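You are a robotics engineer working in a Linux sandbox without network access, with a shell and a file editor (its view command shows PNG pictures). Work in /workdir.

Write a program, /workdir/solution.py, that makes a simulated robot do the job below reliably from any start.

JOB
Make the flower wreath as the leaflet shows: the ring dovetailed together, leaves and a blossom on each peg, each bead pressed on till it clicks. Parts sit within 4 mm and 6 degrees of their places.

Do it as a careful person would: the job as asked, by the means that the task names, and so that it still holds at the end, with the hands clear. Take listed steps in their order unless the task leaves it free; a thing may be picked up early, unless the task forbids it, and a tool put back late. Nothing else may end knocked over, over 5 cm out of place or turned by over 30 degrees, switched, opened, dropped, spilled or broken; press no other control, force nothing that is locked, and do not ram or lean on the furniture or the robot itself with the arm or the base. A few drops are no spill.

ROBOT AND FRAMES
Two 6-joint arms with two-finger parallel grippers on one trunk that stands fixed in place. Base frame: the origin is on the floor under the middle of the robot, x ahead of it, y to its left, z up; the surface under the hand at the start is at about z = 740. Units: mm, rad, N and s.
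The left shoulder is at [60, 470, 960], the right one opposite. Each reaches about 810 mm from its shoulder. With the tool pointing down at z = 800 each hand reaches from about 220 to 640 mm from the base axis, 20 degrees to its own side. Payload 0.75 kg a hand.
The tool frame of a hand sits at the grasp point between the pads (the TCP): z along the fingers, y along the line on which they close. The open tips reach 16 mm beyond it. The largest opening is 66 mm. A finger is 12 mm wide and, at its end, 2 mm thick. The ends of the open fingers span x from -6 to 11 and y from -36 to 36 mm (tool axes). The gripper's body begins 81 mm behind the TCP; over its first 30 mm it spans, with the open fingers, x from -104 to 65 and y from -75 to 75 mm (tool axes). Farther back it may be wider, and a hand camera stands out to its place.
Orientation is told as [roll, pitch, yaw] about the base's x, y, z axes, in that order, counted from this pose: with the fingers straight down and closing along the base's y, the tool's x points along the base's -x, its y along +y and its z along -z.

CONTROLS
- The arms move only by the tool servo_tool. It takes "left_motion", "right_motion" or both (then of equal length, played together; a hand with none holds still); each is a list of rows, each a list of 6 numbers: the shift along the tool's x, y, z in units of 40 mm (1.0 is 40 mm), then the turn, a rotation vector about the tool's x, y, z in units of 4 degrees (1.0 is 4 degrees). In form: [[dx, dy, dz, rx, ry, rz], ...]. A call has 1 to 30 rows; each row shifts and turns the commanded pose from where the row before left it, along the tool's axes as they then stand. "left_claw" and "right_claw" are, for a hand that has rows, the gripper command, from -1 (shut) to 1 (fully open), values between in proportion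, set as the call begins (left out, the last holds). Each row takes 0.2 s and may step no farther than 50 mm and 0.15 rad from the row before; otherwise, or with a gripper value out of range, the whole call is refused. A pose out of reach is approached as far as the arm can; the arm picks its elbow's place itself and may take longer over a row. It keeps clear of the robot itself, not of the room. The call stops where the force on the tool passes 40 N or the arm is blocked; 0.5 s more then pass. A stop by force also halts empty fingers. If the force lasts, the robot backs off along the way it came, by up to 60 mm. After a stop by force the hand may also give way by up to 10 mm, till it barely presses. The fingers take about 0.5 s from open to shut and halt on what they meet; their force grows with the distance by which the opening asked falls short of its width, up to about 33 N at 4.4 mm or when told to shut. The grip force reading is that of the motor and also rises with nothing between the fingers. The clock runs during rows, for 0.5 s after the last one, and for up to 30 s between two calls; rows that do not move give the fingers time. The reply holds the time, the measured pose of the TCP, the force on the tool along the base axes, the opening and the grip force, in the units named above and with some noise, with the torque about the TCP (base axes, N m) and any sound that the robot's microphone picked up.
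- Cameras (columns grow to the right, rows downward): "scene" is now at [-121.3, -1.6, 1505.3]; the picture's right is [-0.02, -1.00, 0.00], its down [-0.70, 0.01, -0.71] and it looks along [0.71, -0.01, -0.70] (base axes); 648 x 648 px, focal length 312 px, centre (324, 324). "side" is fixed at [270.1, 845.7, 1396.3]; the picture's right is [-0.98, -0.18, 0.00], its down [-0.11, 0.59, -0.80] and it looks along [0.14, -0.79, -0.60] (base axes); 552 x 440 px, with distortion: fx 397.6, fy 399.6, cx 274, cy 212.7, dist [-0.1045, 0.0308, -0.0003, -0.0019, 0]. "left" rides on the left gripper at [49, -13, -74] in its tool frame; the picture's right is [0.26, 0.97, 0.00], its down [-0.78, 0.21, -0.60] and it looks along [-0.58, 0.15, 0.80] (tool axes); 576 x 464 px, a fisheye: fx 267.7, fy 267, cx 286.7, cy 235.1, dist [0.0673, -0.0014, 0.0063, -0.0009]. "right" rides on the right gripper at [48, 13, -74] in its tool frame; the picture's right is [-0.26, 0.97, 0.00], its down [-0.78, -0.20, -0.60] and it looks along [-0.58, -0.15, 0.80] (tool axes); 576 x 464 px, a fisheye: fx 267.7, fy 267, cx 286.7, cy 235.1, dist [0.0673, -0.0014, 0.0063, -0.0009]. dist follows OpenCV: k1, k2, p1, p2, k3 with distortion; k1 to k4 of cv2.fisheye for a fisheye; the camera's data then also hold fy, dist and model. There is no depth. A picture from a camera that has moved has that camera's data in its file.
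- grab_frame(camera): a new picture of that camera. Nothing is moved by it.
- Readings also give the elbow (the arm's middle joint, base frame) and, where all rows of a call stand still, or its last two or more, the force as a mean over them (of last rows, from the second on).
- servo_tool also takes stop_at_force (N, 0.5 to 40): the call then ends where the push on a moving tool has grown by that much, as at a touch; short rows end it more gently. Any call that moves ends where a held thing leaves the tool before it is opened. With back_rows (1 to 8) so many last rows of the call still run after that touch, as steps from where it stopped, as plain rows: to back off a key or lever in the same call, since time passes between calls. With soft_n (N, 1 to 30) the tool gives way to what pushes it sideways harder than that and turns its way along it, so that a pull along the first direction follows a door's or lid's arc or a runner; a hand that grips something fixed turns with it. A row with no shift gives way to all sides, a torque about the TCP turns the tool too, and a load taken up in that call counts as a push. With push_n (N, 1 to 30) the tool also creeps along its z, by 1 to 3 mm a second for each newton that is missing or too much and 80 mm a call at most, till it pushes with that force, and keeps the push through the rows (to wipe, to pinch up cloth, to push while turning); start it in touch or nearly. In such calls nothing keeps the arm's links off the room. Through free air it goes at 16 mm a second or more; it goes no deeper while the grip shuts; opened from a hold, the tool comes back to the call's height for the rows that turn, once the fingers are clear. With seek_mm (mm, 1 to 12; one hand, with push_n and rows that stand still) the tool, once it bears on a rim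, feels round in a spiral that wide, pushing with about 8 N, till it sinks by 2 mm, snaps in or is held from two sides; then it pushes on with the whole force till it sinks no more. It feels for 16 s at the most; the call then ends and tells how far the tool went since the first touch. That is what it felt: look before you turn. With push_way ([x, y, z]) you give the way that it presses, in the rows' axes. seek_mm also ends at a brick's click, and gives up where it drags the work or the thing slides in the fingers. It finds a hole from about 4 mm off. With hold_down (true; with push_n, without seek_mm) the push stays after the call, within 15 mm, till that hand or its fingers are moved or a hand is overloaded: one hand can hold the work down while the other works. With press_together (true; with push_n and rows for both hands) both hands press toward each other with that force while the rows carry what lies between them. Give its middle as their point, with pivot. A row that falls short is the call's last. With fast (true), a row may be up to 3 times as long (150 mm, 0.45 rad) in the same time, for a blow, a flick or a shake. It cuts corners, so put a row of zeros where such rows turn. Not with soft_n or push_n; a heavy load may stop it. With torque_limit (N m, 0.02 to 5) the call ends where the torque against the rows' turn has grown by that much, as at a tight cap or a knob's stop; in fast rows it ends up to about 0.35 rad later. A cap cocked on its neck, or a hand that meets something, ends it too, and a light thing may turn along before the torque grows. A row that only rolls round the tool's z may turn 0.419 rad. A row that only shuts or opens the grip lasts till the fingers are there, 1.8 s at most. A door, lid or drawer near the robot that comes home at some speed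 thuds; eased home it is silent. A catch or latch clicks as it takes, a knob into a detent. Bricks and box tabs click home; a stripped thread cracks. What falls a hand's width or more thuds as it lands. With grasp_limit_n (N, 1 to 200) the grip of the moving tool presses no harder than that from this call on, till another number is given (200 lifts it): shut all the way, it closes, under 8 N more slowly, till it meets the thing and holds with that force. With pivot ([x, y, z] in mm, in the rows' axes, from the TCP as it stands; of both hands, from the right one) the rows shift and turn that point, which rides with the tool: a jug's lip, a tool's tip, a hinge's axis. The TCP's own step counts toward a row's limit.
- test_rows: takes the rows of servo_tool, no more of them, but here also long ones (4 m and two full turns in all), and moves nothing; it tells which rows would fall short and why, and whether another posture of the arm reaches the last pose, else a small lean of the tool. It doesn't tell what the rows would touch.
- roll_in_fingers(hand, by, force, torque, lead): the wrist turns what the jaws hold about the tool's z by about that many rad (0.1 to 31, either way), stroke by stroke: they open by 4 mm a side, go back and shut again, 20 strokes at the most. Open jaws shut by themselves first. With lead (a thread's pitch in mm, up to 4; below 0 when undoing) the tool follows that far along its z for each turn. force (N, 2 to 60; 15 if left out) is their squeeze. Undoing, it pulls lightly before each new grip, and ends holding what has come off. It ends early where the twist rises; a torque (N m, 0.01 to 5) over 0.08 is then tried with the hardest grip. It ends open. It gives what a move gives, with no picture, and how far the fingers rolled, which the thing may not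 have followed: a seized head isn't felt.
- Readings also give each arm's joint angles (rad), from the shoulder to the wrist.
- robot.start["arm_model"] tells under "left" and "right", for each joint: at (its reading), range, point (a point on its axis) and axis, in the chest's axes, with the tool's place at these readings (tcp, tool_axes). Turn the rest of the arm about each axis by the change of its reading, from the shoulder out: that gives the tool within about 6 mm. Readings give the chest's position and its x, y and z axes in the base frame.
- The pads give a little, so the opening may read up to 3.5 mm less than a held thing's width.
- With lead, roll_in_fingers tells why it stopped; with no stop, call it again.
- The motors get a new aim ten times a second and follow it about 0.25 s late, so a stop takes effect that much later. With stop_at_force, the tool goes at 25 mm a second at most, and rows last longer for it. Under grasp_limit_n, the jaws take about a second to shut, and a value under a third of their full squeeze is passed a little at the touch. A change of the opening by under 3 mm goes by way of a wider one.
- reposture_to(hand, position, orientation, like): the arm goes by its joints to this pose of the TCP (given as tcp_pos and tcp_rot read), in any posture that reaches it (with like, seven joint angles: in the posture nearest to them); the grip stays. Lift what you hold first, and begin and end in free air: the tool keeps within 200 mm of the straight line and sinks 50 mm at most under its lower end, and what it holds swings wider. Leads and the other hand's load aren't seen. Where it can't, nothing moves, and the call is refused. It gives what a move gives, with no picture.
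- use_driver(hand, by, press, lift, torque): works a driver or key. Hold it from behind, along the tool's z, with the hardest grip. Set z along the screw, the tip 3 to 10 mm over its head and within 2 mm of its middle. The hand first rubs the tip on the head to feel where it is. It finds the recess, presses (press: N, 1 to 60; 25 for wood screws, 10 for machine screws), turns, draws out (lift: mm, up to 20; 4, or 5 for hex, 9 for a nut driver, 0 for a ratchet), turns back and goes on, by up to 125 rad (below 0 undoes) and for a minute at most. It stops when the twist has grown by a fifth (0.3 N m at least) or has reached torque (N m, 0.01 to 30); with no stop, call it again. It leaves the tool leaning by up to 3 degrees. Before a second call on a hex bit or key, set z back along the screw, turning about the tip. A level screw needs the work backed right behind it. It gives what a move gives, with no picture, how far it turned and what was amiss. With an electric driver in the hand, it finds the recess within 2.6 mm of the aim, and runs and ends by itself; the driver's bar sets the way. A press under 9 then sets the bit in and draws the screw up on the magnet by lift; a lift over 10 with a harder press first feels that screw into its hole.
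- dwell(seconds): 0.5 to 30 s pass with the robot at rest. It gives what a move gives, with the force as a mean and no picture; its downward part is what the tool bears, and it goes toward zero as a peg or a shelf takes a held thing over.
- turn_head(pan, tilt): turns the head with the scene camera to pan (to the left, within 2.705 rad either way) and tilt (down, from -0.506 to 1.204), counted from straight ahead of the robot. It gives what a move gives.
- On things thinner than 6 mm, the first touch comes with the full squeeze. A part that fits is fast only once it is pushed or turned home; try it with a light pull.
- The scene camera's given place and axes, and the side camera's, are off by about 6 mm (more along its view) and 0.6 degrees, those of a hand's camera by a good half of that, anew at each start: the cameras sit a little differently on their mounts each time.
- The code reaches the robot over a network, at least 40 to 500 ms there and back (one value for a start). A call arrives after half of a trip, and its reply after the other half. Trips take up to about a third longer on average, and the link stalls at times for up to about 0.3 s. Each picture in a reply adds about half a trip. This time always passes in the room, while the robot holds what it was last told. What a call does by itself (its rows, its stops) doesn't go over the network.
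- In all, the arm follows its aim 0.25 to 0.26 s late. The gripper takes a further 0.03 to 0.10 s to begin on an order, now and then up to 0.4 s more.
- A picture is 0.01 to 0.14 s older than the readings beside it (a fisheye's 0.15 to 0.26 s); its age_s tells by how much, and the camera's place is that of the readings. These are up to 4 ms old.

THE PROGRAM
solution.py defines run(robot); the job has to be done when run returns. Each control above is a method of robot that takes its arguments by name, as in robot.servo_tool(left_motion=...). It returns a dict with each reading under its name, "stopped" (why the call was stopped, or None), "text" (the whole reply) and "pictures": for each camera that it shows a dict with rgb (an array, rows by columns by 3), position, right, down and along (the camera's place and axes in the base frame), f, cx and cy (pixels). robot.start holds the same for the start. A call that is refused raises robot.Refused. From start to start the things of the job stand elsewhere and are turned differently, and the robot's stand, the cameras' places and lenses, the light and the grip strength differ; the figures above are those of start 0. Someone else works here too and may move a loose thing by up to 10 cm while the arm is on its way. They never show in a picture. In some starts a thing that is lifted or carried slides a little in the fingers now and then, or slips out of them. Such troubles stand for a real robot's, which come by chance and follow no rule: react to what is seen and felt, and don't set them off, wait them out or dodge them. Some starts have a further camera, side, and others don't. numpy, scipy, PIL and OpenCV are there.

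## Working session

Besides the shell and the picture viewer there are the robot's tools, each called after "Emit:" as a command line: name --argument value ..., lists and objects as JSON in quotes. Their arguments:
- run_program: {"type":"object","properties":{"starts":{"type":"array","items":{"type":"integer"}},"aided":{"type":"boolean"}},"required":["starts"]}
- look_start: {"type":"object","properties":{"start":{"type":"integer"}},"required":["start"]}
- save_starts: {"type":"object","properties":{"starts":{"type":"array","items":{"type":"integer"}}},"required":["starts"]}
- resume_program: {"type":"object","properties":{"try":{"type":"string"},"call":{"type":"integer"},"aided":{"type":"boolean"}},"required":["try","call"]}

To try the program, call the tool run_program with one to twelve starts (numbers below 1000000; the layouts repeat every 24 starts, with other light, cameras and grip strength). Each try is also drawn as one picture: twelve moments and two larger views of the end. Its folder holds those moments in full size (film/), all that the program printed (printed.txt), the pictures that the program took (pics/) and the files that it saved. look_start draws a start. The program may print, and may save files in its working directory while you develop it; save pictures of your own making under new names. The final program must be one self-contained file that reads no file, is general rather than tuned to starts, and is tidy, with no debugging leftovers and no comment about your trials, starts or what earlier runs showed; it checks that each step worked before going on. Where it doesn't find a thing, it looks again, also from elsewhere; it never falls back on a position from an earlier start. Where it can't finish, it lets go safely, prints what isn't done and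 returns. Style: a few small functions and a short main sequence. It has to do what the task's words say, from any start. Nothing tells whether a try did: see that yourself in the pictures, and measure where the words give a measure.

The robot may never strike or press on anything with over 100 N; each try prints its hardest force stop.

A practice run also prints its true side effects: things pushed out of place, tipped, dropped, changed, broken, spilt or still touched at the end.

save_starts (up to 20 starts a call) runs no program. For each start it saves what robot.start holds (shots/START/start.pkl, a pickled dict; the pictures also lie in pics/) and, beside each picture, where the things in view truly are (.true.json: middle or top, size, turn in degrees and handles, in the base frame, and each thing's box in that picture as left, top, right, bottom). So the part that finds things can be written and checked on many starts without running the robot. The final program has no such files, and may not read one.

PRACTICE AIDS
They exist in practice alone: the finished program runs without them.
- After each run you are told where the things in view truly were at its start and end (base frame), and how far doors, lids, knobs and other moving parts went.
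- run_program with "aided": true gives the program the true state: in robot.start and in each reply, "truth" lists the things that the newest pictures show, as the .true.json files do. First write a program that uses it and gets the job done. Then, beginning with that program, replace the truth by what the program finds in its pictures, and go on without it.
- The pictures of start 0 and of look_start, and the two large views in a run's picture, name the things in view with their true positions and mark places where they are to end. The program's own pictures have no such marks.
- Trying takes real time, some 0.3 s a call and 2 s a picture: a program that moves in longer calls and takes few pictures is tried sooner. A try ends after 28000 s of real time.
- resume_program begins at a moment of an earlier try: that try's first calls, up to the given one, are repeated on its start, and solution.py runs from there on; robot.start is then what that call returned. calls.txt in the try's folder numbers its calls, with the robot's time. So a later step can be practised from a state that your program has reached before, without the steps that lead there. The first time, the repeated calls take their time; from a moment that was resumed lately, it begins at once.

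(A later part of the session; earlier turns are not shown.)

```bash
cd /workdir && cat src/e_world.py
```

```text
# --------------------------------------------------------------------- where things are

class Belief:
    """One Kalman filter over the small errors of all that is estimated."""

    def __init__(self):
        self.P, self.nodes = np.zeros((0, 0)), []

    def add(self, node, covariance):
        node.span = np.arange(len(covariance)) + len(self.P)
        self.P = np.pad(self.P, (0, len(covariance)))
        self.nodes.append(node)
        self.loosen(node.span, covariance)

    def loosen(self, span, covariance):
        self.P[np.ix_(span, span)] += covariance

    def fade(self, span, kept, covariance):
        """Keeps a share of these errors and draws the remainder anew."""
        self.P[span] *= kept
        self.P[:, span] *= kept
        self.loosen(span, (1 - kept ** 2) * covariance)

    def rows(self, *terms):
        """The matrix that sums up (node, slopes) terms."""
        H = np.zeros((6, len(self.P)))
        for node, slopes in terms:
            H[:, node.span] += slopes
        return H

    def replace(self, span, H):
        """From now on these errors stand for H times the errors."""
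        self.P[span] = H @ self.P
        self.P[:, span] = self.P @ H.T

    def learn(self, H, weight, pull, noise=0):
        """Takes in a measurement of H times the errors, given in information form."""
        gain = self.P @ H.T @ inv(np.eye(6) + weight @ (H @ self.P @ H.T + noise))
        self.P -= gain @ weight @ (H @ self.P)
        self.P = (self.P + self.P.T) / 2
        for node in self.nodes:
            node.correct(gain[node.span] @ pull)


class Thing:
    """Something on the table. While an arm holds it, T counts from that arm's hand."""

    def __init__(self, kind, T):
        self.kind, self.T, self.solids, self.holder = kind, T, SHAPES[kind], None
        self.detours, self.failures, self.nudges = 0, 0, 0
        self.clicked, self.inspected, self.face_down, self.misfits = False, False, False, []
        self.size = norm(self.solids[0].outline, axis=1).max()

    def correct(self, change):
        self.T = stepped(self.T, change)

    @property
    def pose(self):
        return self.holder.hand() @ self.T if self.holder else self.T

    @property
    def at(self):
        return self.pose[:3, 3]

    @property
    def upset(self):
        """Whether it is a blossom that lies face down or a bead that has tipped."""
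        return self.face_down or self.kind == "bead" and tilt_of(self.pose) > 0.8

    @property
    def doubtful(self):
        """What looks like a bead but can never be grasped may be none."""
        return self.kind == "bead" and self.failures > 3 and not self.clicked

    @property
    def stubborn(self):
        """After a few tries a part is left as it sits on its peg."""
        return self.nudges > 3


NUDGE, SHOVE = spread(1.5, 0.7, 1, 1.5), spread(10, 4, 7, 20)
FLAT = np.array([1, 1, 0.01, 0.01, 0.01, 1])
JOINT_PLAY = np.array([0.6, 1.3, 1e3, 1e3, 1e3, 0.05])


def reach_of(covariance):
    return 2.5 * np.sqrt(covariance[0, 0] + covariance[1, 1])


class World:
    """The things on the table, and the cameras that keep track of them.

    wreath holds the parts that sit in their places, by kind and number round the ring.
    """

    def __init__(self, robot):
        self.robot, self.belief = robot, Belief()
        self.head = Head(robot, self.belief)
        self.arms = [Arm(robot, self.belief, side) for side in ("left", "right")]
        self.boards, self.parts, self.fixtures = [], [], []
        self.middle, self.wreath, self.lost = np.zeros(2), {}, set()

    def of_kind(self, kind):
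        return [thing for thing in self.boards + self.parts + self.fixtures if thing.kind == kind]

    def ground(self, points, parts=()):
        """The height of table, mat, tray or a broad face of one of these parts under the points."""
        heights = [TABLE + (board.solids[0].beside(apply(inv(board.T), points)) < 5) * board.solids[0].high
                   for board in self.boards]
        heights += [(solid.beside(apply(inv(part.T), points)) < 0) * (part.at[2] + solid.high)
                    for part in parts for solid in part.solids if np.ptp(solid.outline) > 20]
        return np.max(heights, axis=0)

    def seen_from(self, camera, thing):
        """How the errors shift the thing against the camera."""
        terms = [] if thing.holder else [(camera, -adjoint(inv(thing.T) @ camera.eye()) @ camera.slopes())]
        return self.belief.rows((thing, np.eye(6)), *terms)

    def enter(self, kind, T, camera):
        """Adds a thing that the camera shows about at T."""
        thing = Thing(kind, T)
        (self.parts if kind in SETS else self.boards).append(thing)
        self.belief.add(thing, spread(60, 10, 8, 30))
        sight = unit(apply(inv(T), camera.eye()[:3, 3]))
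        blur = spread(2, 2, 90, 4)
        blur[:3, :3] += np.outer(sight, sight) * (25 if kind in SETS else 1e4)
        self.belief.learn(self.seen_from(camera, thing), inv(blur), np.zeros(6))
        return thing

    def level(self, thing, z, doubt=0.3):
        """The thing is known to lie flat at this height."""
        weight = inv(spread(1e4, doubt, doubt / 2, 1e4))
        self.belief.learn(self.belief.rows((thing, np.eye(6))), weight, weight @ step_to(thing.T, flat(thing.T, z)))

    def shake(self, things, covariance):
        """The things may have moved as one body, about the first of them."""
        slopes = np.vstack([adjoint(inv(thing.T) @ things[0].T) for thing in things])
        self.belief.loosen(np.concatenate([thing.span for thing in things]), slopes @ covariance @ slopes.T)

    def attach(self, thing, arm):
        self.belief.replace(thing.span, self.seen_from(arm, thing))
        thing.T, thing.holder, arm.held, arm.last_held = inv(arm.hand()) @ thing.T, arm, thing, thing
        self.shake([thing], spread(1.5, 1, 3, 3))

    def detach(self, arm):
        thing = arm.held
        thing.T, thing.holder, arm.held = thing.pose, None, None
        thing.inspected, thing.misfits = False, []
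        self.inherit(thing, arm)

    def inherit(self, thing, camera):
        """The thing's pose was known against the camera alone, so it takes on the camera's errors."""
        slopes = adjoint(inv(thing.T) @ camera.eye()) @ camera.slopes()
        self.belief.replace(thing.span, self.belief.rows((thing, np.eye(6)), (camera, slopes)))

    def anchor(self, arm):
        """The first look of a hand's camera: at its own fingers, the felt's colour and the boards."""
        view, hand = arm.view(), arm.hand()
        if not arm.find_fingers(view):
            return False
        view.T = arm.eye()
        arm.hide_hand(view)
        view.cast = self.felt_colour(view)
        turns = radians(grid([-14] * 3, [14] * 3, 2).reshape(-1, 3))
        errors = hand @ np.array([pose(turn=-turn) for turn in turns]) @ inv(hand)
        scores = sum(view.contrast(board.solids[0], errors @ board.T) for board in self.boards)
        arm.learn_hand(np.r_[0, 0, 0, turns[scores.argmax()]], spread(14, 14, 1.5, 1.5))
        if sum(self.measure(board, arm, view, NUDGE / 100) for board in 2 * self.boards) < 3:
            self.belief.loosen(arm.span, arm.DOUBT)
            return False
        self.belief.loosen(arm.span, 0.01 * arm.DOUBT)
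        view.cast = arm.cast = self.felt_colour(view)
        self.study(arm, view)
        return True

    def look(self, arm, *wanted):
        """Takes a picture with the hand and gives the things that it shows. The wanted are sought harder."""
        view = arm.view()
        arm.hide_hand(view)
        return self.study(arm, view, wanted)

    def expect(self, arm, thing):
        seen = self.look(arm, thing)
        if thing not in seen:
            self.miss(thing)
        return seen

    def miss(self, thing):
        self.lost.add(thing)
        raise Trouble(f"the {thing.kind} does not show where it was")

    def ring(self):
        return {k: thing for (kind, k), thing in self.wreath.items() if LAYERS[kind] == 0}

    def joints(self):
        """The pairs of dovetailed segments."""
        ring = self.ring()
        return [(ring[k], ring[(k + 1) % 6]) for k in ring if (k + 1) % 6 in ring]

    def stack(self, k):
        """Segment number k and the parts that sit on it, from below."""
        return [thing for (_, j), thing in self.wreath.items() if j == k]

    def loose(self):
        return [thing for thing in self.parts if thing not in self.wreath.values()]

    def lacking(self):
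        """The kinds of which too few are known."""
        return {kind for kind in SETS if sum(not thing.doubtful for thing in self.of_kind(kind)) < SETS[kind]}

    def jolt(self):
        """A touch may have shifted the wreath, each of its parts, and what the hands hold."""
        if self.wreath:
            self.shake(list(self.wreath.values()), spread(0.8, 0, 0, 0.4))
        self.flex(0.3)
        for thing in self.wreath.values():
            if LAYERS[thing.kind]:
                self.shake([thing], spread(0.07, 0.02, 0.02, 0.3 if thing.kind == "leaf" else 1))
        for arm in self.arms:
            if arm.held:
                self.shake([arm.held], spread(0.2, 0.3, 1.5, 0.3))

    def flex(self, doubt, still=None):
        """Each segment but the still one may have moved by that many mm, as far as its joints let it."""
        for k, segment in self.ring().items():
            if segment is not still:
                self.shake(self.stack(k), spread(doubt, 0.02, 0.02, doubt))
        for pair in self.joints():
            self.link(self.arms[0], *pair)

    def at_seam(self, arm, segment, following):
        """How the errors shift each of two segments against the camera, where they meet."""
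        seam = segment.pose @ raised(round_ring(pi / 6), BOARD.high)
        return [adjoint(inv(seam) @ part.pose) @ self.seen_from(arm, part) for part in (segment, following)]

    def link(self, arm, segment, following):
        """Two dovetailed segments lie within the joint's play of each other."""
        off = step_to(segment.pose @ round_ring(pi / 6 + 0.7 / RING), following.pose @ round_ring(-pi / 6))
        before, after = self.at_seam(arm, segment, following)
        weight = np.diag(3 / JOINT_PLAY ** 2)
        self.belief.learn(after - before, weight, weight @ (off.clip(-JOINT_PLAY, JOINT_PLAY) - off))

    def drag(self, arm, near, far):
        """The held segment hangs in the near end of the open ring and takes it along. The far end stays."""
        pair = (near, arm.held) if apply(inv(near.T), arm.held.at)[1] > 0 else (arm.held, near)
        self.flex(0.5 + norm((apply(pair[0].pose, joint(1)) - apply(pair[1].pose, joint(-1)))[:, :2]), far)
        self.link(arm, *pair)

    def unsettle(self, thing, covariance):
        """The thing has moved. If it is a part of the wreath, then the rest of that most likely has too."""
        if thing in self.wreath.values():
            self.flex(np.sqrt(len(self.ring()) * covariance[0, 0]))
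            covariance = (NUDGE * FLAT / 10 + covariance * (0, 0, 0.3, 0.3, 0.3, 1)) * (LAYERS[thing.kind] > 0)
        self.shake([thing], covariance)

    def join(self, thing, k):
        """The thing sits in place number k now. On a peg, it shows where that is."""
        self.wreath[thing.kind, k] = thing
        if thing.kind in SYMMETRY:
            peg, weight = inv(thing.T) @ self.ring()[k].T, np.diag([4.0, 4, 0, 0, 0, 0])
            H = self.belief.rows((thing, np.eye(6)), (self.ring()[k], -adjoint(peg)))
            self.belief.learn(H, weight, weight[:, :3] @ peg[:3, 3])

    def study(self, arm, view, wanted=()):
        """Measures the things in a picture, the nearest first, and seeks lacking ones. Gives those found."""
        view.T = arm.eye()
        self.hide_leaflet(view)
        eye, seen = view.T[:3, 3], set()
        things = sorted(self.parts + self.boards, key=lambda thing: (thing in self.boards, norm(thing.at - eye)))
        things = [thing for thing in things if thing in wanted or unit(eye - thing.at)[2] > 0.4]
        beads = {thing for thing in wanted if thing.kind == "bead" and not thing.holder}
        for thing in things + things:
            if thing not in seen | beads and self.measure(thing, arm, view):
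                seen.add(thing)
        built = [thing for thing in things if thing in self.wreath.values() and thing.kind != "bead"]
        for thing in (*wanted, *built[:3]):
            if thing not in seen | beads and (thing in wanted or seen.isdisjoint(built)):
                seen |= {thing} if self.measure(thing, arm, view, SHOVE) else set()
        for pair in self.joints() if seen & set(built) else ():
            self.measure_seam(*pair, arm, view)
        seen |= {bead for bead in beads if self.measure_bead(bead, arm, view)}
        self.lost = (self.lost | {thing for thing in self.loose() if self.is_gone(thing, arm, view)}) - seen
        return seen | (set() if arm.held else self.discover(arm, view))

    def is_gone(self, thing, arm, view):
        """Whether the picture plainly shows something else where the thing should lie."""
        solid, eye, H = thing.solids[0], view.T[:3, 3], self.seen_from(arm, thing)
        if thing.holder or unit(eye - thing.at)[2] < 0.5 or reach_of(H @ self.belief.P @ H.T) > thing.size / 4:
            return False
        points = apply(thing.T, at_height(solid.rim * 0.6, solid.high * (solid is not BEAD)))
        pixels = view.pixels(points)
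        clear = view.shows(pixels) & in_sight(points, eye, self.covers(thing))
        return (clear & (view.likeness(sample(view.rgb, pixels), solid.hue) < 0.25)).mean() > 0.6

    def hide_leaflet(self, view):
        for leaflet in self.of_kind("leaflet"):
            cv2.fillPoly(view.blind, [np.int32(view.pixels(at_height(leaflet.solids[0].rim * 0.86, 0), leaflet.T))], 1)

    def covers(self, thing):
        """The solids that may hide the thing, with their poses."""
        at = thing.at
        return [(solid, other.pose) for other in self.parts
                if other is not thing and norm(other.at - at) < thing.size + other.size + (90 if other.holder else 30)
                for solid in other.solids]

    def guesses(self, thing, view, reach):
        """Poses from which to seek a thing that may be this far from its estimate."""
        T, twins = thing.pose, [other.at for other in self.of_kind(thing.kind) if other is not thing]
        found, joined = [], sum(thing in pair for pair in self.joints())
        if reach > 7 and view.shown_share(thing.solids[0], T) > 0.5:
            places = search(view, thing.kind, T[:2, 3] - reach, T[:2, 3] + reach, T[2, 3], 2)
            found = [place for score, place in places if score > 0.2 and all(norm(at - place[:3, 3]) > 12 for at in twins)]
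        if reach > 7 and thing.holder:
            found += [thing.holder.hand() @ pose((0, 0, slide), (0, swing, 0)) @ thing.T
                      for slide in (0, 4) for swing in np.arange(-0.6, 0.7, 0.12)]
        if joined or thing.kind == "bead":
            middle = (-RING * bool(joined), 0, 0)
            found = [pose(apply(place, middle) - apply(T, middle)) @ T for place in found]
        if joined == 1:
            found += [T @ round_ring(angle) for angle in (-0.1, -0.05, 0.05, 0.1)]
        return [None] + found

    def fit(self, thing, view, doubt, slack):
        """The thing's best match in the picture. A part of the wreath counts as moved only on clear evidence."""
        T, covers, in_ring = thing.pose, self.covers(thing), thing in self.ring().values()
        free = FLAT if in_ring else 1
        guesses = self.guesses(thing, view, reach_of(doubt + slack))
        fit = best_fit(view, thing.solids, T, doubt + (NUDGE + slack) * free, covers, guesses, slack.any() and not in_ring)
        if thing in self.wreath.values():
            still = Fit(view, thing.solids, T, doubt + NUDGE * free / 20, covers)
            return fit if fit.merit > max(40, 1.1 * still.merit + 10) else still
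        return fit

    def measure(self, thing, arm, view, slack=0 * NUDGE):
        """Fits the thing to the picture and learns from that. slack is how far it may have moved."""
        view.T, T = arm.eye(), thing.pose
        shown = view.shown_share(thing.solids[0], T)
        if shown < 0.15:
            return False
        H = self.seen_from(arm, thing)
        doubt = H @ self.belief.P @ H.T
        reach = reach_of(doubt + slack)
        twin = min((norm(other.at - T[:3, 3]) for other in self.of_kind(thing.kind) if other is not thing), default=1e3)
        if reach > 7 and not slack.any() and (shown < 0.5 or twin < 1.3 * reach):
            return False
        fit = self.fit(thing, view, doubt, slack)
        lenient = thing.kind in ("mat", "tray", "bead") or slack.any() and norm(fit.step[:3]) < 3
        if fit.hits < 18 or fit.share < (0.47 if lenient else 0.68 if reach > 7 else 0.6):
            return False
        noise = spread(1.5, 3, 0.7, 0.4) if thing in self.boards else spread(0.15, 0.25, 0.4, 0.15)
        sight = apply(inv(T), view.T[:3, 3])
        if thing.kind == "bead":
            noise = spread(0.3, 0.3, 60, 60) + np.pad(np.outer(sight, sight) / 25, (0, 3))
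        elif thing in self.parts:
            noise *= max(1, norm(sight) / 130) ** 4
        if fit.step @ fit.weight @ solve(np.eye(6) + (doubt + noise) @ fit.weight, fit.step) > 30:
            if thing in self.wreath.values() and fit.merit < 40:
                return False
            self.unsettle(thing, NUDGE + slack)
        self.belief.learn(H, fit.weight, fit.pull, noise)
        if thing.kind in BLOSSOM_ORDER and norm(sight) < 220 and (back := shows_back(view, fit.T, thing.kind)) is not None:
            thing.face_down = back
        return True

    def measure_seam(self, segment, following, arm, view):
        """The ring's outline is alike all round, so its seams have to tell how it is turned."""
        view.T = arm.eye()
        slide = find_seam(view, segment.T, [(solid, segment.T) for solid in segment.solids] + self.covers(segment))
        if slide is not None:
            H = sum(self.at_seam(arm, segment, following)) / 2
            if slide ** 2 > 9 * (H[1] @ self.belief.P @ H[1] + 0.3):
                turn = step_to(np.eye(4), round_ring(0.01 / RING)) * 100 * slide
                self.shake(list(self.wreath.values()), np.outer(turn, turn))
            weight = np.diag([0, 5.0, 0, 0, 0, 0])
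            self.belief.learn(H, weight, weight[1] * slide)

    def measure_bead(self, bead, arm, view):
        """Finds a loose bead afresh, and which way up it lies. What it rests on gives its height."""
        view.T, at = arm.eye(), bead.at
        eye, twins = view.T[:3, 3], [other.at for other in self.of_kind("bead") if other is not bead]
        places = [T[:3, 3] for score, T in search(view, "bead", at[:2] - 30, at[:2] + 30, at[2], 3) if score > 0.4
                  and all(norm(twin - T[:3, 3]) > min(10, norm(at - T[:3, 3])) for twin in twins)]
        if not places:
            return False
        at = min(places, key=lambda place: norm(place - at))
        if unit(eye - at)[2] > 0.8 and norm(eye - at) < 175 and view.shown_share(BEAD, pose(at)) == 1:
            bead.misfits.append(bead_misfits(view, at) + 0.11 * (tilt_of(BEAD_LIES) > 0))
        lie = BEAD_LIES[np.mean(bead.misfits, 0).argmin() if bead.misfits else 0]
        fit = Fit(view, [BEAD], pose(at) @ lie, spread(4, 4, 1, 1), self.covers(bead), pose(at) @ lie)
        if fit.hits < 16:
            return False
        at, flats = fit.T[:3, 3], [part for part in self.parts if not part.holder]
        for _ in range(2):
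            height = self.ground(at[None], flats)[0] + bead_height(tilt_of(lie))
            at = eye + (at - eye) * (height - eye[2]) / (at - eye)[2]
        bead.T = pose(at) @ lie
        self.belief.fade(bead.span, 0, spread(0.5, 0.5, 1, 1))
        self.inherit(bead, arm)
        return True

    def sightings(self, view, low, high):
        """Gives, the clearest first, the kind and the pose of what may be a lacking part in the picture."""
        layers = {LAYERS[kind] for kind in self.lacking()}
        found = [(score, kind, T) for kind in SETS if LAYERS[kind] in layers
                 for score, T in search(view, kind, low, high, RESTING[kind], SETS[kind] + 2)]
        for score, kind, T in sorted(found, key=lambda one: -one[0]):
            if score > (0.36, 0.45, 0.45, 0.55)[LAYERS[kind]] and kind in self.lacking() and self.is_new(kind, T, view):
                yield kind, T

    def is_new(self, kind, T, view):
        """Whether no known part of that shape lies on the line of sight to T."""
        eye, gap = view.T[:3, 3], 0.65 * np.ptp(SHAPES[kind][0].outline, axis=0).min()
        return all(norm(np.cross(other.at - eye, unit(T[:3, 3] - eye))) > gap
                   for other in self.parts if LAYERS[other.kind] == LAYERS[kind])

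    def discover(self, arm, view):
        """Enters the lacking parts whose outlines the picture shows beyond doubt. Gives them."""
        view.T, new = arm.eye(), set()
        eye = view.T[:3, 3]
        for kind, T in self.sightings(view, *np.clip([eye[:2] - 250, eye[:2] + 250], *PARTS_AREA)):
            if unit(eye - T[:3, 3])[2] > 0.6 and view.shown_share(SHAPES[kind][0], T) > 0.7:
                prior = spread(3, 3, 1, 1) if kind == "bead" else spread(8, 10, 8, 8)
                fit = best_fit(view, SHAPES[kind], T, prior, self.covers(Thing(kind, T)), [None, T], thorough=True)
                if fit.share > (0.45 if kind == "bead" else 0.72) and fit.hits > 20 and self.is_new(kind, fit.T, view):
                    thing = self.enter(kind, fit.T, arm)
                    (self.measure_bead if kind == "bead" else self.measure)(thing, arm, view)
                    new.add(thing)
        return new

    def survey(self, pan, tilt):
        """Finds the mat, the trays and the leaflet with the head camera. Tells whether it did."""
        self.robot.turn_head(pan=pan, tilt=tilt)
        view = self.head.view()
        table = view.pixels(at_height(grid((300, -700), (680, 700), 8)[:, np.r_[:12, -12:0]], TABLE))
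        view.cast = np.median(chroma(sample(view.rgb, table)), (0, 1)) - HUES["table"]
        score, mat = search(view, "mat", *BOARDS_AREA, TABLE, 1)[0]
        if score < 0.3:
            return False
        self.level(self.enter("mat", mat, self.head), TABLE)
        for side in (1, -1):
            beside = mat[:2, 3] + (0, 330 * side)
            tray = search(view, "tray", beside - 80, beside + 80, TABLE, 1)[0][1]
            self.level(self.enter("tray", tray, self.head), TABLE)
        view.cast = self.head.cast = self.felt_colour(view)
        back = mat[:2, 3] + (240, 0)
        foot = search(view, "foot", back - (40, 150), back + (60, 150), TABLE, 1)[0][1]
        self.fixtures.append(Thing("leaflet", foot @ pose((-20, 0, 0), (0, -pi / 3, 0)) @ pose((150, 0, 0))))
        return True

    def mark_stands(self):
        """Adds to the trays the stands, on which the felt parts lie level, and the row of stands for the beads."""
        shelved = [thing for thing in self.parts if thing.kind in SYMMETRY and abs(thing.at[2] - RESTING[thing.kind]) < 4]
        for thing in shelved:
            self.level(thing, RESTING[thing.kind])
        for tray in self.of_kind("tray"):
            places = [apply(inv(tray.T), thing.at)[:2] for thing in shelved]
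            places += [(x, 124) for x in range(-120, 121, 60) if tray.at[1] > self.boards[0].at[1]]
            tray.solids = SHAPES["tray"] + [Plate(disc(7, at), 10, 24) for at in places if abs(at[1]) < 150]

    def felt_colour(self, view):
        points = at_height(grid((-100, -90), (100, 90), 6), 10).reshape(-1, 3)
        pixels = np.vstack([view.pixels(points, tray.T) for tray in self.of_kind("tray")])
        colours = chroma(sample(view.rgb, pixels[view.shows(pixels)]))
        return np.median(colours[norm(colours - np.median(colours, 0), axis=1) < 0.12], 0)
```

```bash
cd /workdir && cat src/g_skills.py src/h_main.py
```

```text
# ----------------------------------------------------------------------------- handling

CARRY_HEIGHT = TABLE + 62
ORIGIN = np.zeros((1, 3))

# A segment's dovetail or peg for the held thing. seat(height) is the thing's pose when its points are that
# far over their places, entry the height at which they go in, and tolerance how well they must be aimed.
Fitting = collections.namedtuple("Fitting", "segment seat points entry tolerance")


def headroom(world, arm, hand):
    """How far hand and load are above the height at which they pass over everything."""
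    points = hand_points(60)
    if arm.held:
        points = np.vstack([points, apply(arm.held.T, at_height(arm.held.solids[0].rim, 0))])
    points = apply(hand, points)
    room = (points[:, 2] - CARRY_HEIGHT).min()
    for leaflet in world.of_kind("leaflet"):
        local = apply(inv(leaflet.T), points)
        room = min(room, (2 * local[:, 2] - 30 + 4 * np.maximum(0, abs(local[:, 1]) - 235)).min())
    return room


def travel(world, arm, hand, opening=None):
    """Goes up, over everything, and down to this pose or as near over it as is safe."""
    lack = -headroom(world, arm, arm.hand())
    start = arm.joints_for(raised(arm.hand(), max(0, lack)))
    end = np.clip(arm.joints_for(raised(hand, max(0, -headroom(world, arm, hand)))), *LIMITS)
    path = list(np.linspace(arm.q, start, 2 + int(lack / 20))[1:]) if lack > 5 else []
    for q in np.linspace(start, end, 2 + int(norm((end - start) * (14, 12, 10, 6, 8, 8))))[1:]:
        for _ in range(2):
            q[1] += min(0, headroom(world, arm, arm.hand(q))) / norm(chain(q)[:2, 3])
        path.append(q)
    arm.follow(path, opening, rest=3)


def park(world, arm):
    """Takes the arm out to its own side, clear of the other arm and of the head's view."""
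    if not arm.parked:
        hand = pose((330, 620 * arm.sign, 990)) @ DOWN
        if arm.hand()[2, 3] < 950:
            travel(world, arm, hand, 66)
        arm.reposture(arm.joints_for(hand))
        arm.parked = True


def make_way(world, arm):
    for other in world.arms:
        if other is not arm:
            park(world, other)


def viewpoint(arm, at, distance, heading):
    """A hand pose that shows the point well, turned as near to the heading as the arm allows."""
    turns = list(itertools.product(np.arange(-pi, pi, pi / 12), (-0.6, -0.3, 0, 0.3, 0.6, 0.9)))
    hands = np.array([pose(at, (heading + yaw) * UP) @ about("y", lean) for yaw, lean in turns])
    hands = hands @ DOWN @ pose((0.25 * distance - 20, 0, -distance))
    costs = arm.strain(hands) + [abs(yaw) + abs(lean - 0.15) + 8 * max(0, -lean) for yaw, lean in turns]
    if costs.min() < 30:
        return hands[costs.argmin()]
    return viewpoint(arm, 0.9 * at + 0.1 * np.array([450, 350 * arm.sign, TABLE]), distance, heading)


def inspect(world, at, distance, heading=0.0, arm=None):
    """Brings the camera of this arm, or else of the nearer one, over a point. Gives that arm."""
    arm = arm or min(world.arms, key=lambda arm: norm(at - arm.shoulder[:3, 3]) + 100 * arm.parked)
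    make_way(world, arm)
    travel(world, arm, viewpoint(arm, at, distance, heading), 66)
    return arm


def get_bearings(world, arm):
    """Looks over the arm's side of the table, which also shows the errors of its readings."""
    mat, tray = world.of_kind("mat")[0], max(world.of_kind("tray"), key=lambda tray: arm.sign * tray.at[1])
    for heading in (0, 0.6, -0.6):
        inspect(world, apply(tray.T, (-20, -110 * arm.sign, 10)), 210, heading, arm)
        if world.anchor(arm):
            break
    else:
        raise Trouble(f"the {arm.side} camera shows nothing known")
    for board, at, heading in ((tray, (-60, 110), 1.5), (tray, (110, 100), 0.3), (tray, (110, -90), -1.5),
                               (mat, (90, 40), -0.7), (mat, (-70, 30), -2)):
        world.look(inspect(world, apply(board.T, (at[0], at[1] * arm.sign, 10)), 120, heading * arm.sign, arm))


def offset(T, goal, points=ORIGIN):
    """How far these points of a body at T lie beside and above their places at the goal."""
    off = apply(T, points) - apply(goal, points)
    return norm(off[:, :2], axis=1).max(), off[:, 2].mean()


def line_up(arm, hand, tolerance, points=ORIGIN, free=True):
    """Comes down toward the pose in small steps, until the points are within the tolerance sideways."""
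    lead = np.zeros(3)
    for turn in range(9):
        beside, above = offset(arm.hand(), hand, points)
        if beside < tolerance * (1 + turn / 12) and -1.5 < above < 2.5:
            break
        if turn > 1 or turn and not free:
            lead += 0.5 * (apply(hand, points) - apply(arm.hand(), points)).mean(0).clip(-2, 2) * (1, 1, 0)
        arm.glide(pose(lead) @ raised(hand, 0.4 * above if above > -1.5 else 2), pace=6, rest=1, free=free)
    return pose(lead)


def sink(arm, hand, slack=0.6, press=3):
    """Lowers the hand to the pose, aiming up to press mm deeper if it stays short. Gives the height left."""
    for extra in np.arange(0, press + 0.1, 1.5):
        arm.glide(raised(hand, -extra), pace=8, free=False)
        if offset(arm.hand(), hand)[1] < slack:
            break
    return offset(arm.hand(), hand)[1]


def grasp(world, move):
    """Closes the fingers on the thing. For felt that lies flat, they first go down to the ground."""
    _, arm, thing, hold, width, _ = move
    if not np.isfinite(move.cost):
        raise Trouble(f"no hand can get at a {thing.kind}")
    planned, gape = thing.T @ hold, width + 2 * FINGER_GAP

    def confirm():
        world.expect(arm, thing)
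        if norm(step_to(planned, thing.T @ hold) * np.repeat([1, max(thing.size, 20)], 3)) > 8:
            raise Trouble(f"the {thing.kind} lies otherwise than planned")

    make_way(world, arm)
    travel(world, arm, planned, 66)
    confirm()
    arm.glide(raised(thing.T @ hold, 20), opening=max(gape, 40))
    confirm()
    arm.glide(raised(thing.T @ hold, 12), opening=gape, rest=0)
    line_up(arm, raised(thing.T @ hold, 6), 1.5)
    thin = thing.kind in SYMMETRY and thing.at[2] < world.ground(thing.at[None])[0] + 3
    if sink(arm, thing.T @ hold, -1.5 if thin else -0.2 if thing.kind == "bead" else 0.6) < 2.5:
        arm.grip(0)
        if 0.65 * width - 2.5 < arm.opening < width + 4:
            arm.grasp_width = width
            return world.attach(thing, arm)
        arm.grip(gape)
    world.shake([thing], SHOVE / 10)
    raise Trouble(f"the grasp of the {thing.kind} failed")


def handle(world, move, put, *place, lift=25):
    """Takes hold of a thing and puts it in a place. It counts against the thing if that does not go through."""
    move.thing.failures += 1
    grasp(world, move)
    if lift:
        move.arm.glide(raised(move.arm.hand(), lift), pace=8, rest=0)
    put(world, move.arm, *place)
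    move.thing.failures -= 1


def let_go(world, arm, goal):
    """Stops pressing, opens the fingers a little, draws the hand up and looks how the thing has come to rest."""
    thing = arm.held
    arm.relax()
    world.jolt()
    world.detach(arm)
    world.shake([thing], spread(1.5, 2, 3, 3))
    arm.grip(arm.grasp_width + 2 * FINGER_GAP + 1)
    arm.glide(raised(arm.hand(), 30), pace=10, rest=0)
    arm.glide(raised(arm.hand(), 20), opening=66)
    world.expect(arm, thing)
    if thing.kind != "bead" and abs(thing.at[2] - goal[2, 3]) < 2.2 and tilt_of(thing.T) < 0.04:
        world.level(thing, goal[2, 3])


def hover(world, arm, fitting, ahead=0.0):
    """Carries the held thing to a little over the fitting.

    It measures on the way, first from so many mm farther toward the camera's side.
    """
    thing, (segment, seat, points, entry, _) = arm.held, fitting
    hand = aim(arm, seat(entry + 9), points)
    travel(world, arm, pose(ahead * hand[:3, 0] * (1, 1, 0)) @ hand)
    world.shake([thing], spread(0.5, 0.5, 1, 1))
    seen = world.expect(arm, thing)
    if not arm.reaches(aim(arm, seat(0), points)):
        raise Trouble(f"the {thing.kind} is held so that its place is out of reach")
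    arm.glide(aim(arm, seat(entry + 9), points))
    if (seen | world.look(arm, thing)).isdisjoint(world.wreath.values()):
        world.miss(segment)


def set_down(world, arm, goal):
    """Puts the held thing on a free spot."""
    thing, planned = arm.held, goal @ inv(arm.held.T)
    travel(world, arm, planned)
    world.look(arm, thing)
    hand = goal @ inv(thing.T) if arm.reaches(goal @ inv(thing.T)) else planned
    arm.glide(raised(hand, 12), rest=0)
    line_up(arm, raised(hand, 5), 2.5)
    sink(arm, hand, 1)
    let_go(world, arm, goal)


def tip_over(world, arm, goal):
    """Lets go of the held blossom as it leans on its edge, and looks where it has come to lie."""
    thing, hand = arm.held, goal @ inv(arm.held.T)
    travel(world, arm, hand)
    arm.glide(hand)
    world.detach(arm)
    thing.T = pose((*goal[:2, 3] - 20 * goal[:2, 2], world.ground(goal[None, :3, 3])[0]))
    world.shake([thing], 2 * SHOVE)
    arm.grip(66)
    world.expect(inspect(world, thing.at, 90, arm=arm), thing)


def lay_down(world, move):
    handle(world, move, tip_over if move.thing.face_down else set_down, move.goal)


def aim(arm, goal, points):
    """The hand's pose that brings the held thing to the goal. To spare the arm it may lean about these points."""
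    swings, middle = np.arange(-0.1, 0.105, 0.01), apply(arm.held.T, points).mean(0)
    hands = goal @ inv(arm.held.T) @ np.array([pose(middle, (0, swing, 0)) for swing in swings]) @ pose(-middle)
    return hands[np.argmin(arm.strain(hands).clip(0, 25) + (swings / 0.03) ** 2)]


def rise(arm, hand, points):
    """Lifts the hand off what it touches, up to about this pose."""
    for extra in (1, 3, 5):
        arm.glide(raised(hand, extra), free=False)
        if offset(arm.hand(), hand, points)[1] > -1.5:
            break


def peck(world, arm, fitting, dither, hinges):
    """One try at getting the held thing into the fitting, while it stays in the hinges. A miss is lifted clear."""
    (segment, seat, points, entry, tolerance), thing = fitting, arm.held

    def look():
        for hinge in hinges:
            world.drag(arm, hinge.segment, segment)
        world.look(arm, thing)

    lead = line_up(arm, dither @ aim(arm, seat(entry + 3), points), tolerance, apply(thing.T, points), not hinges)
    for depth, lead in ((3.5, lead @ dither), (5, pose())):
        sink(arm, lead @ aim(arm, seat(entry - depth), points), 1.3, 1.5)
        world.jolt()
        look()
        if engaged(thing, fitting):
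            return
        beside, above = offset(thing.pose, seat(0), points)
        if above > entry - 0.8 or beside > 4:
            break
    rise(arm, aim(arm, seat(entry + 4.5), points), apply(thing.T, points))
    look()


def engaged(thing, fitting):
    beside, above = offset(thing.pose, fitting.seat(0), fitting.points)
    return thing.clicked or above < fitting.entry - 2.2 and beside < 4


def engage(world, arm, fittings):
    """Gets the held thing into all of the fittings, trying round about their measured places."""
    thing, tries = arm.held, [0] * len(fittings)
    while not all(made := [engaged(thing, fitting) for fitting in fittings]):
        j = made.index(False)
        _, seat, points, entry, tolerance = fittings[j]
        if tries[j] == 10 or not arm.reaches(aim(arm, seat(entry), points)):
            world.lost |= {segment for segment in world.ring().values() if norm(segment.at - thing.at) < 120}
            raise Trouble(f"the {thing.kind} does not go in")
        dither = polar(tolerance * np.sqrt(max(0, tries[j] - 1) / 2), 2.4 * tries[j])
        peck(world, arm, fittings[j], pose((*dither, 0)), list(itertools.compress(fittings, made)))
        tries[j] += 1


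def dovetail(world, arm, k):
    """Drops a segment into the joints of its neighbours.

    The joint behind the fingers comes first. It serves as a hinge while the one before the camera is made.
    """
    thing, ring = arm.held, world.ring()
    ahead = {way: apply(thing.T, joint(way))[:, 0].mean() for way in (-1, 1) if (k + way) % 6 in ring}

    def seat(way, height):
        hinged = apply(thing.pose, joint(-way))[:, 2].mean() < MAT + 6.8
        other_end = height if len(ahead) == 1 else min(2, height) if hinged else height + 6.5
        asked, middle = flat(ring[(k + way) % 6].T @ round_ring(-way * pi / 3), MAT + height), joint(way).mean(0)
        return asked @ pose(middle, (way * (height - other_end) / RING, 0, 0)) @ pose(-middle)

    fittings = [Fitting(ring[(k + way) % 6], functools.partial(seat, way), joint(way), 9, 0.5)
                for way in sorted(ahead, key=ahead.get)]
    hover(world, arm, fittings[0], np.clip(max(ahead.values()) - 15, 0, 30))
    engage(world, arm, fittings)
    sink(arm, aim(arm, gap_in(ring, k), ORIGIN), 1.5)
    let_go(world, arm, gap_in(ring, k))


def thread(world, arm, k, spin):
    """Slips a leaf spray, a blossom or a bead over peg number k."""
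    segment, entry = world.ring()[k], PEG_TOP - 1 - spin[2, 3] - arm.held.solids[0].low
    peg = Fitting(segment, lambda height: flat(segment.T, MAT + height) @ spin, ORIGIN, entry, 0.9)
    hover(world, arm, peg)
    engage(world, arm, [peg])
    settle(world, arm, k)


def settle(world, arm, k):
    """Takes the held thing down its peg. Felt is let go before the finger tips touch what lies below."""
    thing, below = arm.held, world.stack(k)[-1]
    seat = nearest_seat(world.ring(), thing, k)
    hand = aim(arm, seat, ORIGIN)
    if thing.kind == "bead":
        sink(arm, hand, press=0)
        press_home(world, arm)
    else:
        tips = apply(hand, np.vstack(both_fingers(TIP, arm.opening)))[:, 2].min()
        hand = raised(hand, max(1, below.at[2] + below.solids[0].high + 1.2 - tips))
        lead = line_up(arm, raised(hand, 3), 0.8, thing.T[None, :3, 3], free=False) if offset(arm.hand(), hand)[1] > 3 else pose()
        sink(arm, lead @ hand, 1.5, 1.5)
    let_go(world, arm, seat)


def press_home(world, arm):
    """Bears down on the held bead, harder and harder, until it clicks."""
    start, lead = arm.joints_for(raised(arm.hand(), -2)), arm.lead_per_newton()
    for force in range(3, 22, 3):
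        arm.follow([start + (force - 1.5) * lead, start + force * lead], free=False)
        if arm.held.clicked:
            return
    arm.relax()
    world.jolt()
    raise Trouble("the bead does not click")
# ------------------------------------------------------------------------------ the job

def leads(world, last):
    """Gives places to look for lacking parts: the last known, what the head sees, then all over the table."""
    yield from last
    make_way(world, None)
    view = world.head.view()
    world.hide_leaflet(view)
    yield from (T[:3, 3] for _, T in world.sightings(view, *PARTS_AREA))
    sweep = at_height(grid((-150, -400), (210, 680), 180) + world.boards[0].at[:2], TABLE)
    yield from sweep.transpose(1, 0, 2).reshape(-1, 3)[::-1]


def gather(world, kinds, last=()):
    """Looks about until no part of these kinds is lacking, or all places are tried."""
    places = enumerate(leads(world, last))
    while world.lacking() & set(kinds) and (place := next(places, None)):
        turn, at = place
        world.look(inspect(world, at, 110, -np.sign(at[1]) * (0.5, 2.2, -1)[turn % 3]))


def find_again(world, thing):
    """Seeks a thing that did not show where it was thought to be."""
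    at = np.r_[thing.at[:2], TABLE]
    if thing in world.wreath.values():
        if any(thing in world.look(inspect(world, at, 100, heading), thing) for heading in (0, 1.5, -1.5)):
            return
        if len(world.ring()) == 6 and LAYERS[thing.kind] == 0 or thing.clicked:
            return
        strike_off(world, thing)
    world.parts.remove(thing)
    gather(world, [thing.kind], [at] * 3)
    for found in world.of_kind(thing.kind):
        found.failures += thing.failures * (norm(found.at - thing.at) < 15)


def find_lost(world):
    for thing in list(world.lost):
        if thing in world.lost and thing in world.parts:
            find_again(world, thing)
        world.lost.discard(thing)


def strike_off(world, thing):
    """The thing, and what sits on it, no longer counts as a part of the wreath."""
    for (kind, k), part in list(world.wreath.items())[::-1]:
        if thing in world.stack(k) and LAYERS[kind] >= LAYERS[thing.kind]:
            del world.wreath[kind, k]


def recover(world):
    """Gets the hands free and clear after a mishap, and finds what has gone astray."""
    for arm in world.arms:
        if arm.held and arm.opening < 0.55 * arm.grasp_width - 1.9:
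            world.lost.add(arm.held)
            world.detach(arm)
            arm.grip(arm.opening + 2 * FINGER_GAP)
        if arm.held and arm.held.clicked:
            let_go(world, arm, arm.held.pose)
        if not arm.parked:
            travel(world, arm, arm.hand())
            arm.reposture(arm.joints_for(raised(arm.hand(), 15)))
        if arm.held:
            set_down(world, arm, nearest_spot(world, arm))
    find_lost(world)


def attempt(action, world, *arguments):
    """Tells whether the action went through. After a mishap it makes ready for another try."""
    for turn in range(5):
        try:
            recover(world) if turn else action(world, *arguments)
            return turn == 0
        except Trouble as trouble:
            print(f"Mishap: {trouble}.")
    return False


def check_wreath(world):
    """Has a fresh look at parts that seem to have left their places, and strikes off those that have."""
    for (kind, k), thing in list(world.wreath.items())[::-1]:
        locked = thing.clicked or LAYERS[kind] == 0 and len(world.ring()) == 6
        if thing in world.stack(k) and not (locked or thing.stubborn or in_place(world, thing, k)):
            world.unsettle(thing, NUDGE)
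            world.expect(inspect(world, thing.at, 70), thing)
            if not in_place(world, thing, k):
                strike_off(world, thing)


def review(world):
    """Looks the whole wreath over from two sides."""
    for side in (1, -1):
        world.jolt()
        world.look(inspect(world, apply(world.ring()[0].T, (-RING, 0, 0)) + (0, 60 * side, 0), 90, -side * pi / 2, world.arms[0]))
    check_wreath(world)


def straighten(world, thing, k):
    """Turns and lowers a part that is on its peg, but awry. Lifting it off might take the segment along."""
    thing.nudges += 1
    seat = nearest_seat(world.ring(), thing, k)
    jammed = thing.kind == "leaf" and misfit(thing, seat)[2] > 0.3
    handle(world, direct_moves(world, thing, [seat], exact=True)[0], settle, k, lift=5 * jammed)


def open_places(world, kind, bow):
    """About where the parts of this kind that are still loose will go, by number."""
    bow = world.wreath["bow", 0].T if ("bow", 0) in world.wreath else bow
    return {k: bow @ round_ring(k * pi / 3) @ SEATS[kind] for k in PLACES[kind] if (kind, k) not in world.wreath}


def advance(world, kind, k, bow):
    """Does the next thing toward getting a part of this kind into place number k."""
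    find_lost(world)
    ring, things = world.ring(), [thing for thing in world.loose() if thing.kind == kind]
    for thing in things:
        on_peg = LAYERS[kind] > 0 and misfit(thing, ring[k].T)[0] < 3.5
        if in_place(world, thing, k) or on_peg and thing.stubborn:
            world.join(thing, k)
            return check_wreath(world)
        if on_peg and not thing.upset:
            return straighten(world, thing, k)
    if all(thing.doubtful for thing in things):
        gather(world, [kind])
        for thing in things:
            thing.failures -= 2 * (kind in world.lacking())
        return
    goal = seat_of(ring, kind, k) if k or {1, 5} & set(ring) else bow
    blockers = in_the_way(world, kind, goal, world.loose())
    thing = choose(world, things, [goal] + [T for j, T in open_places(world, kind, bow).items() if j != k], blockers)
    first = next((other for other in blockers if other is not thing), thing)
    if first.kind == "bead" and not first.misfits and not first.inspected:
        first.inspected = True
        return world.expect(inspect(world, first.at, 50), first)
    if first is not thing:
        goals = list(open_places(world, first.kind, bow).values()) or [goal]
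        return lay_down(world, move_aside(world, first, goals, for_long=True))
    move = direct_moves(world, thing, [goal])[0]
    if thing.upset or move.cost > DETOUR * (1 + thing.detours):
        thing.detours += not thing.upset
        return lay_down(world, move_aside(world, thing, [goal]))
    if goal is bow:
        return lay_down(world, move)
    if len(ring) == 5 and k not in ring:
        world.flex(1.5)
        world.look(inspect(world, goal[:3, 3], 60, yaw_of(goal), move.arm), ring[(k - 1) % 6], ring[(k + 1) % 6])
    if LAYERS[kind] == 0:
        return handle(world, move, dovetail, k)
    return handle(world, move, thread, k, SEATS[kind] @ inv(goal) @ move.goal)


def steps_left(world, last=5):
    """The places that are still empty, in the leaflet's order. The ring is closed at number last."""
    steps = [("bow", 0)] + [("segment", k) for k in (*range(1, last), *range(5, last - 1, -1))]
    steps += [(kind, k) for layer in (["leaf"] * 5, BLOSSOM_ORDER, ["bead"] * 5) for k, kind in enumerate(layer, 1)]
    return [step for step in steps if step not in world.wreath]


def look_round(world):
    """Finds the boards with the head and the parts with the hands."""
    if not world.fixtures:
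        make_way(world, None)
        if not any(world.survey(pan, tilt) for pan, tilt in ((0.1, 0.5), (0.1, 0.8), (-0.2, 0.65))):
            raise Trouble("the head does not see the mat")
    for arm in world.arms[::-1]:
        get_bearings(world, arm)
    find_lost(world)
    gather(world, SETS)
    world.mark_stands()


def build(world):
    """Works through the leaflet's steps until a last look finds all in place, or a step will not go."""
    bow, last = plan_ring(world)
    tries = collections.Counter()
    while (steps := steps_left(world, last)) and tries[steps[0]] < 20:
        tries[steps[0]] += 1
        attempt(advance, world, *steps[0], bow)
        if not steps_left(world):
            attempt(review, world)


def report(world):
    awry = [(kind, k) for (kind, k), thing in world.wreath.items() if not in_place(world, thing, k)]
    for kind, k in steps_left(world) + awry:
        print(f"Not done: the {kind} at place {k}, counted round the ring from the bow.")


def run(robot):
    world = World(robot)
    if any(attempt(look_round, world) for _ in range(3)):
        build(world)
    attempt(recover, world)
    attempt(make_way, world, None)
    report(world)
```

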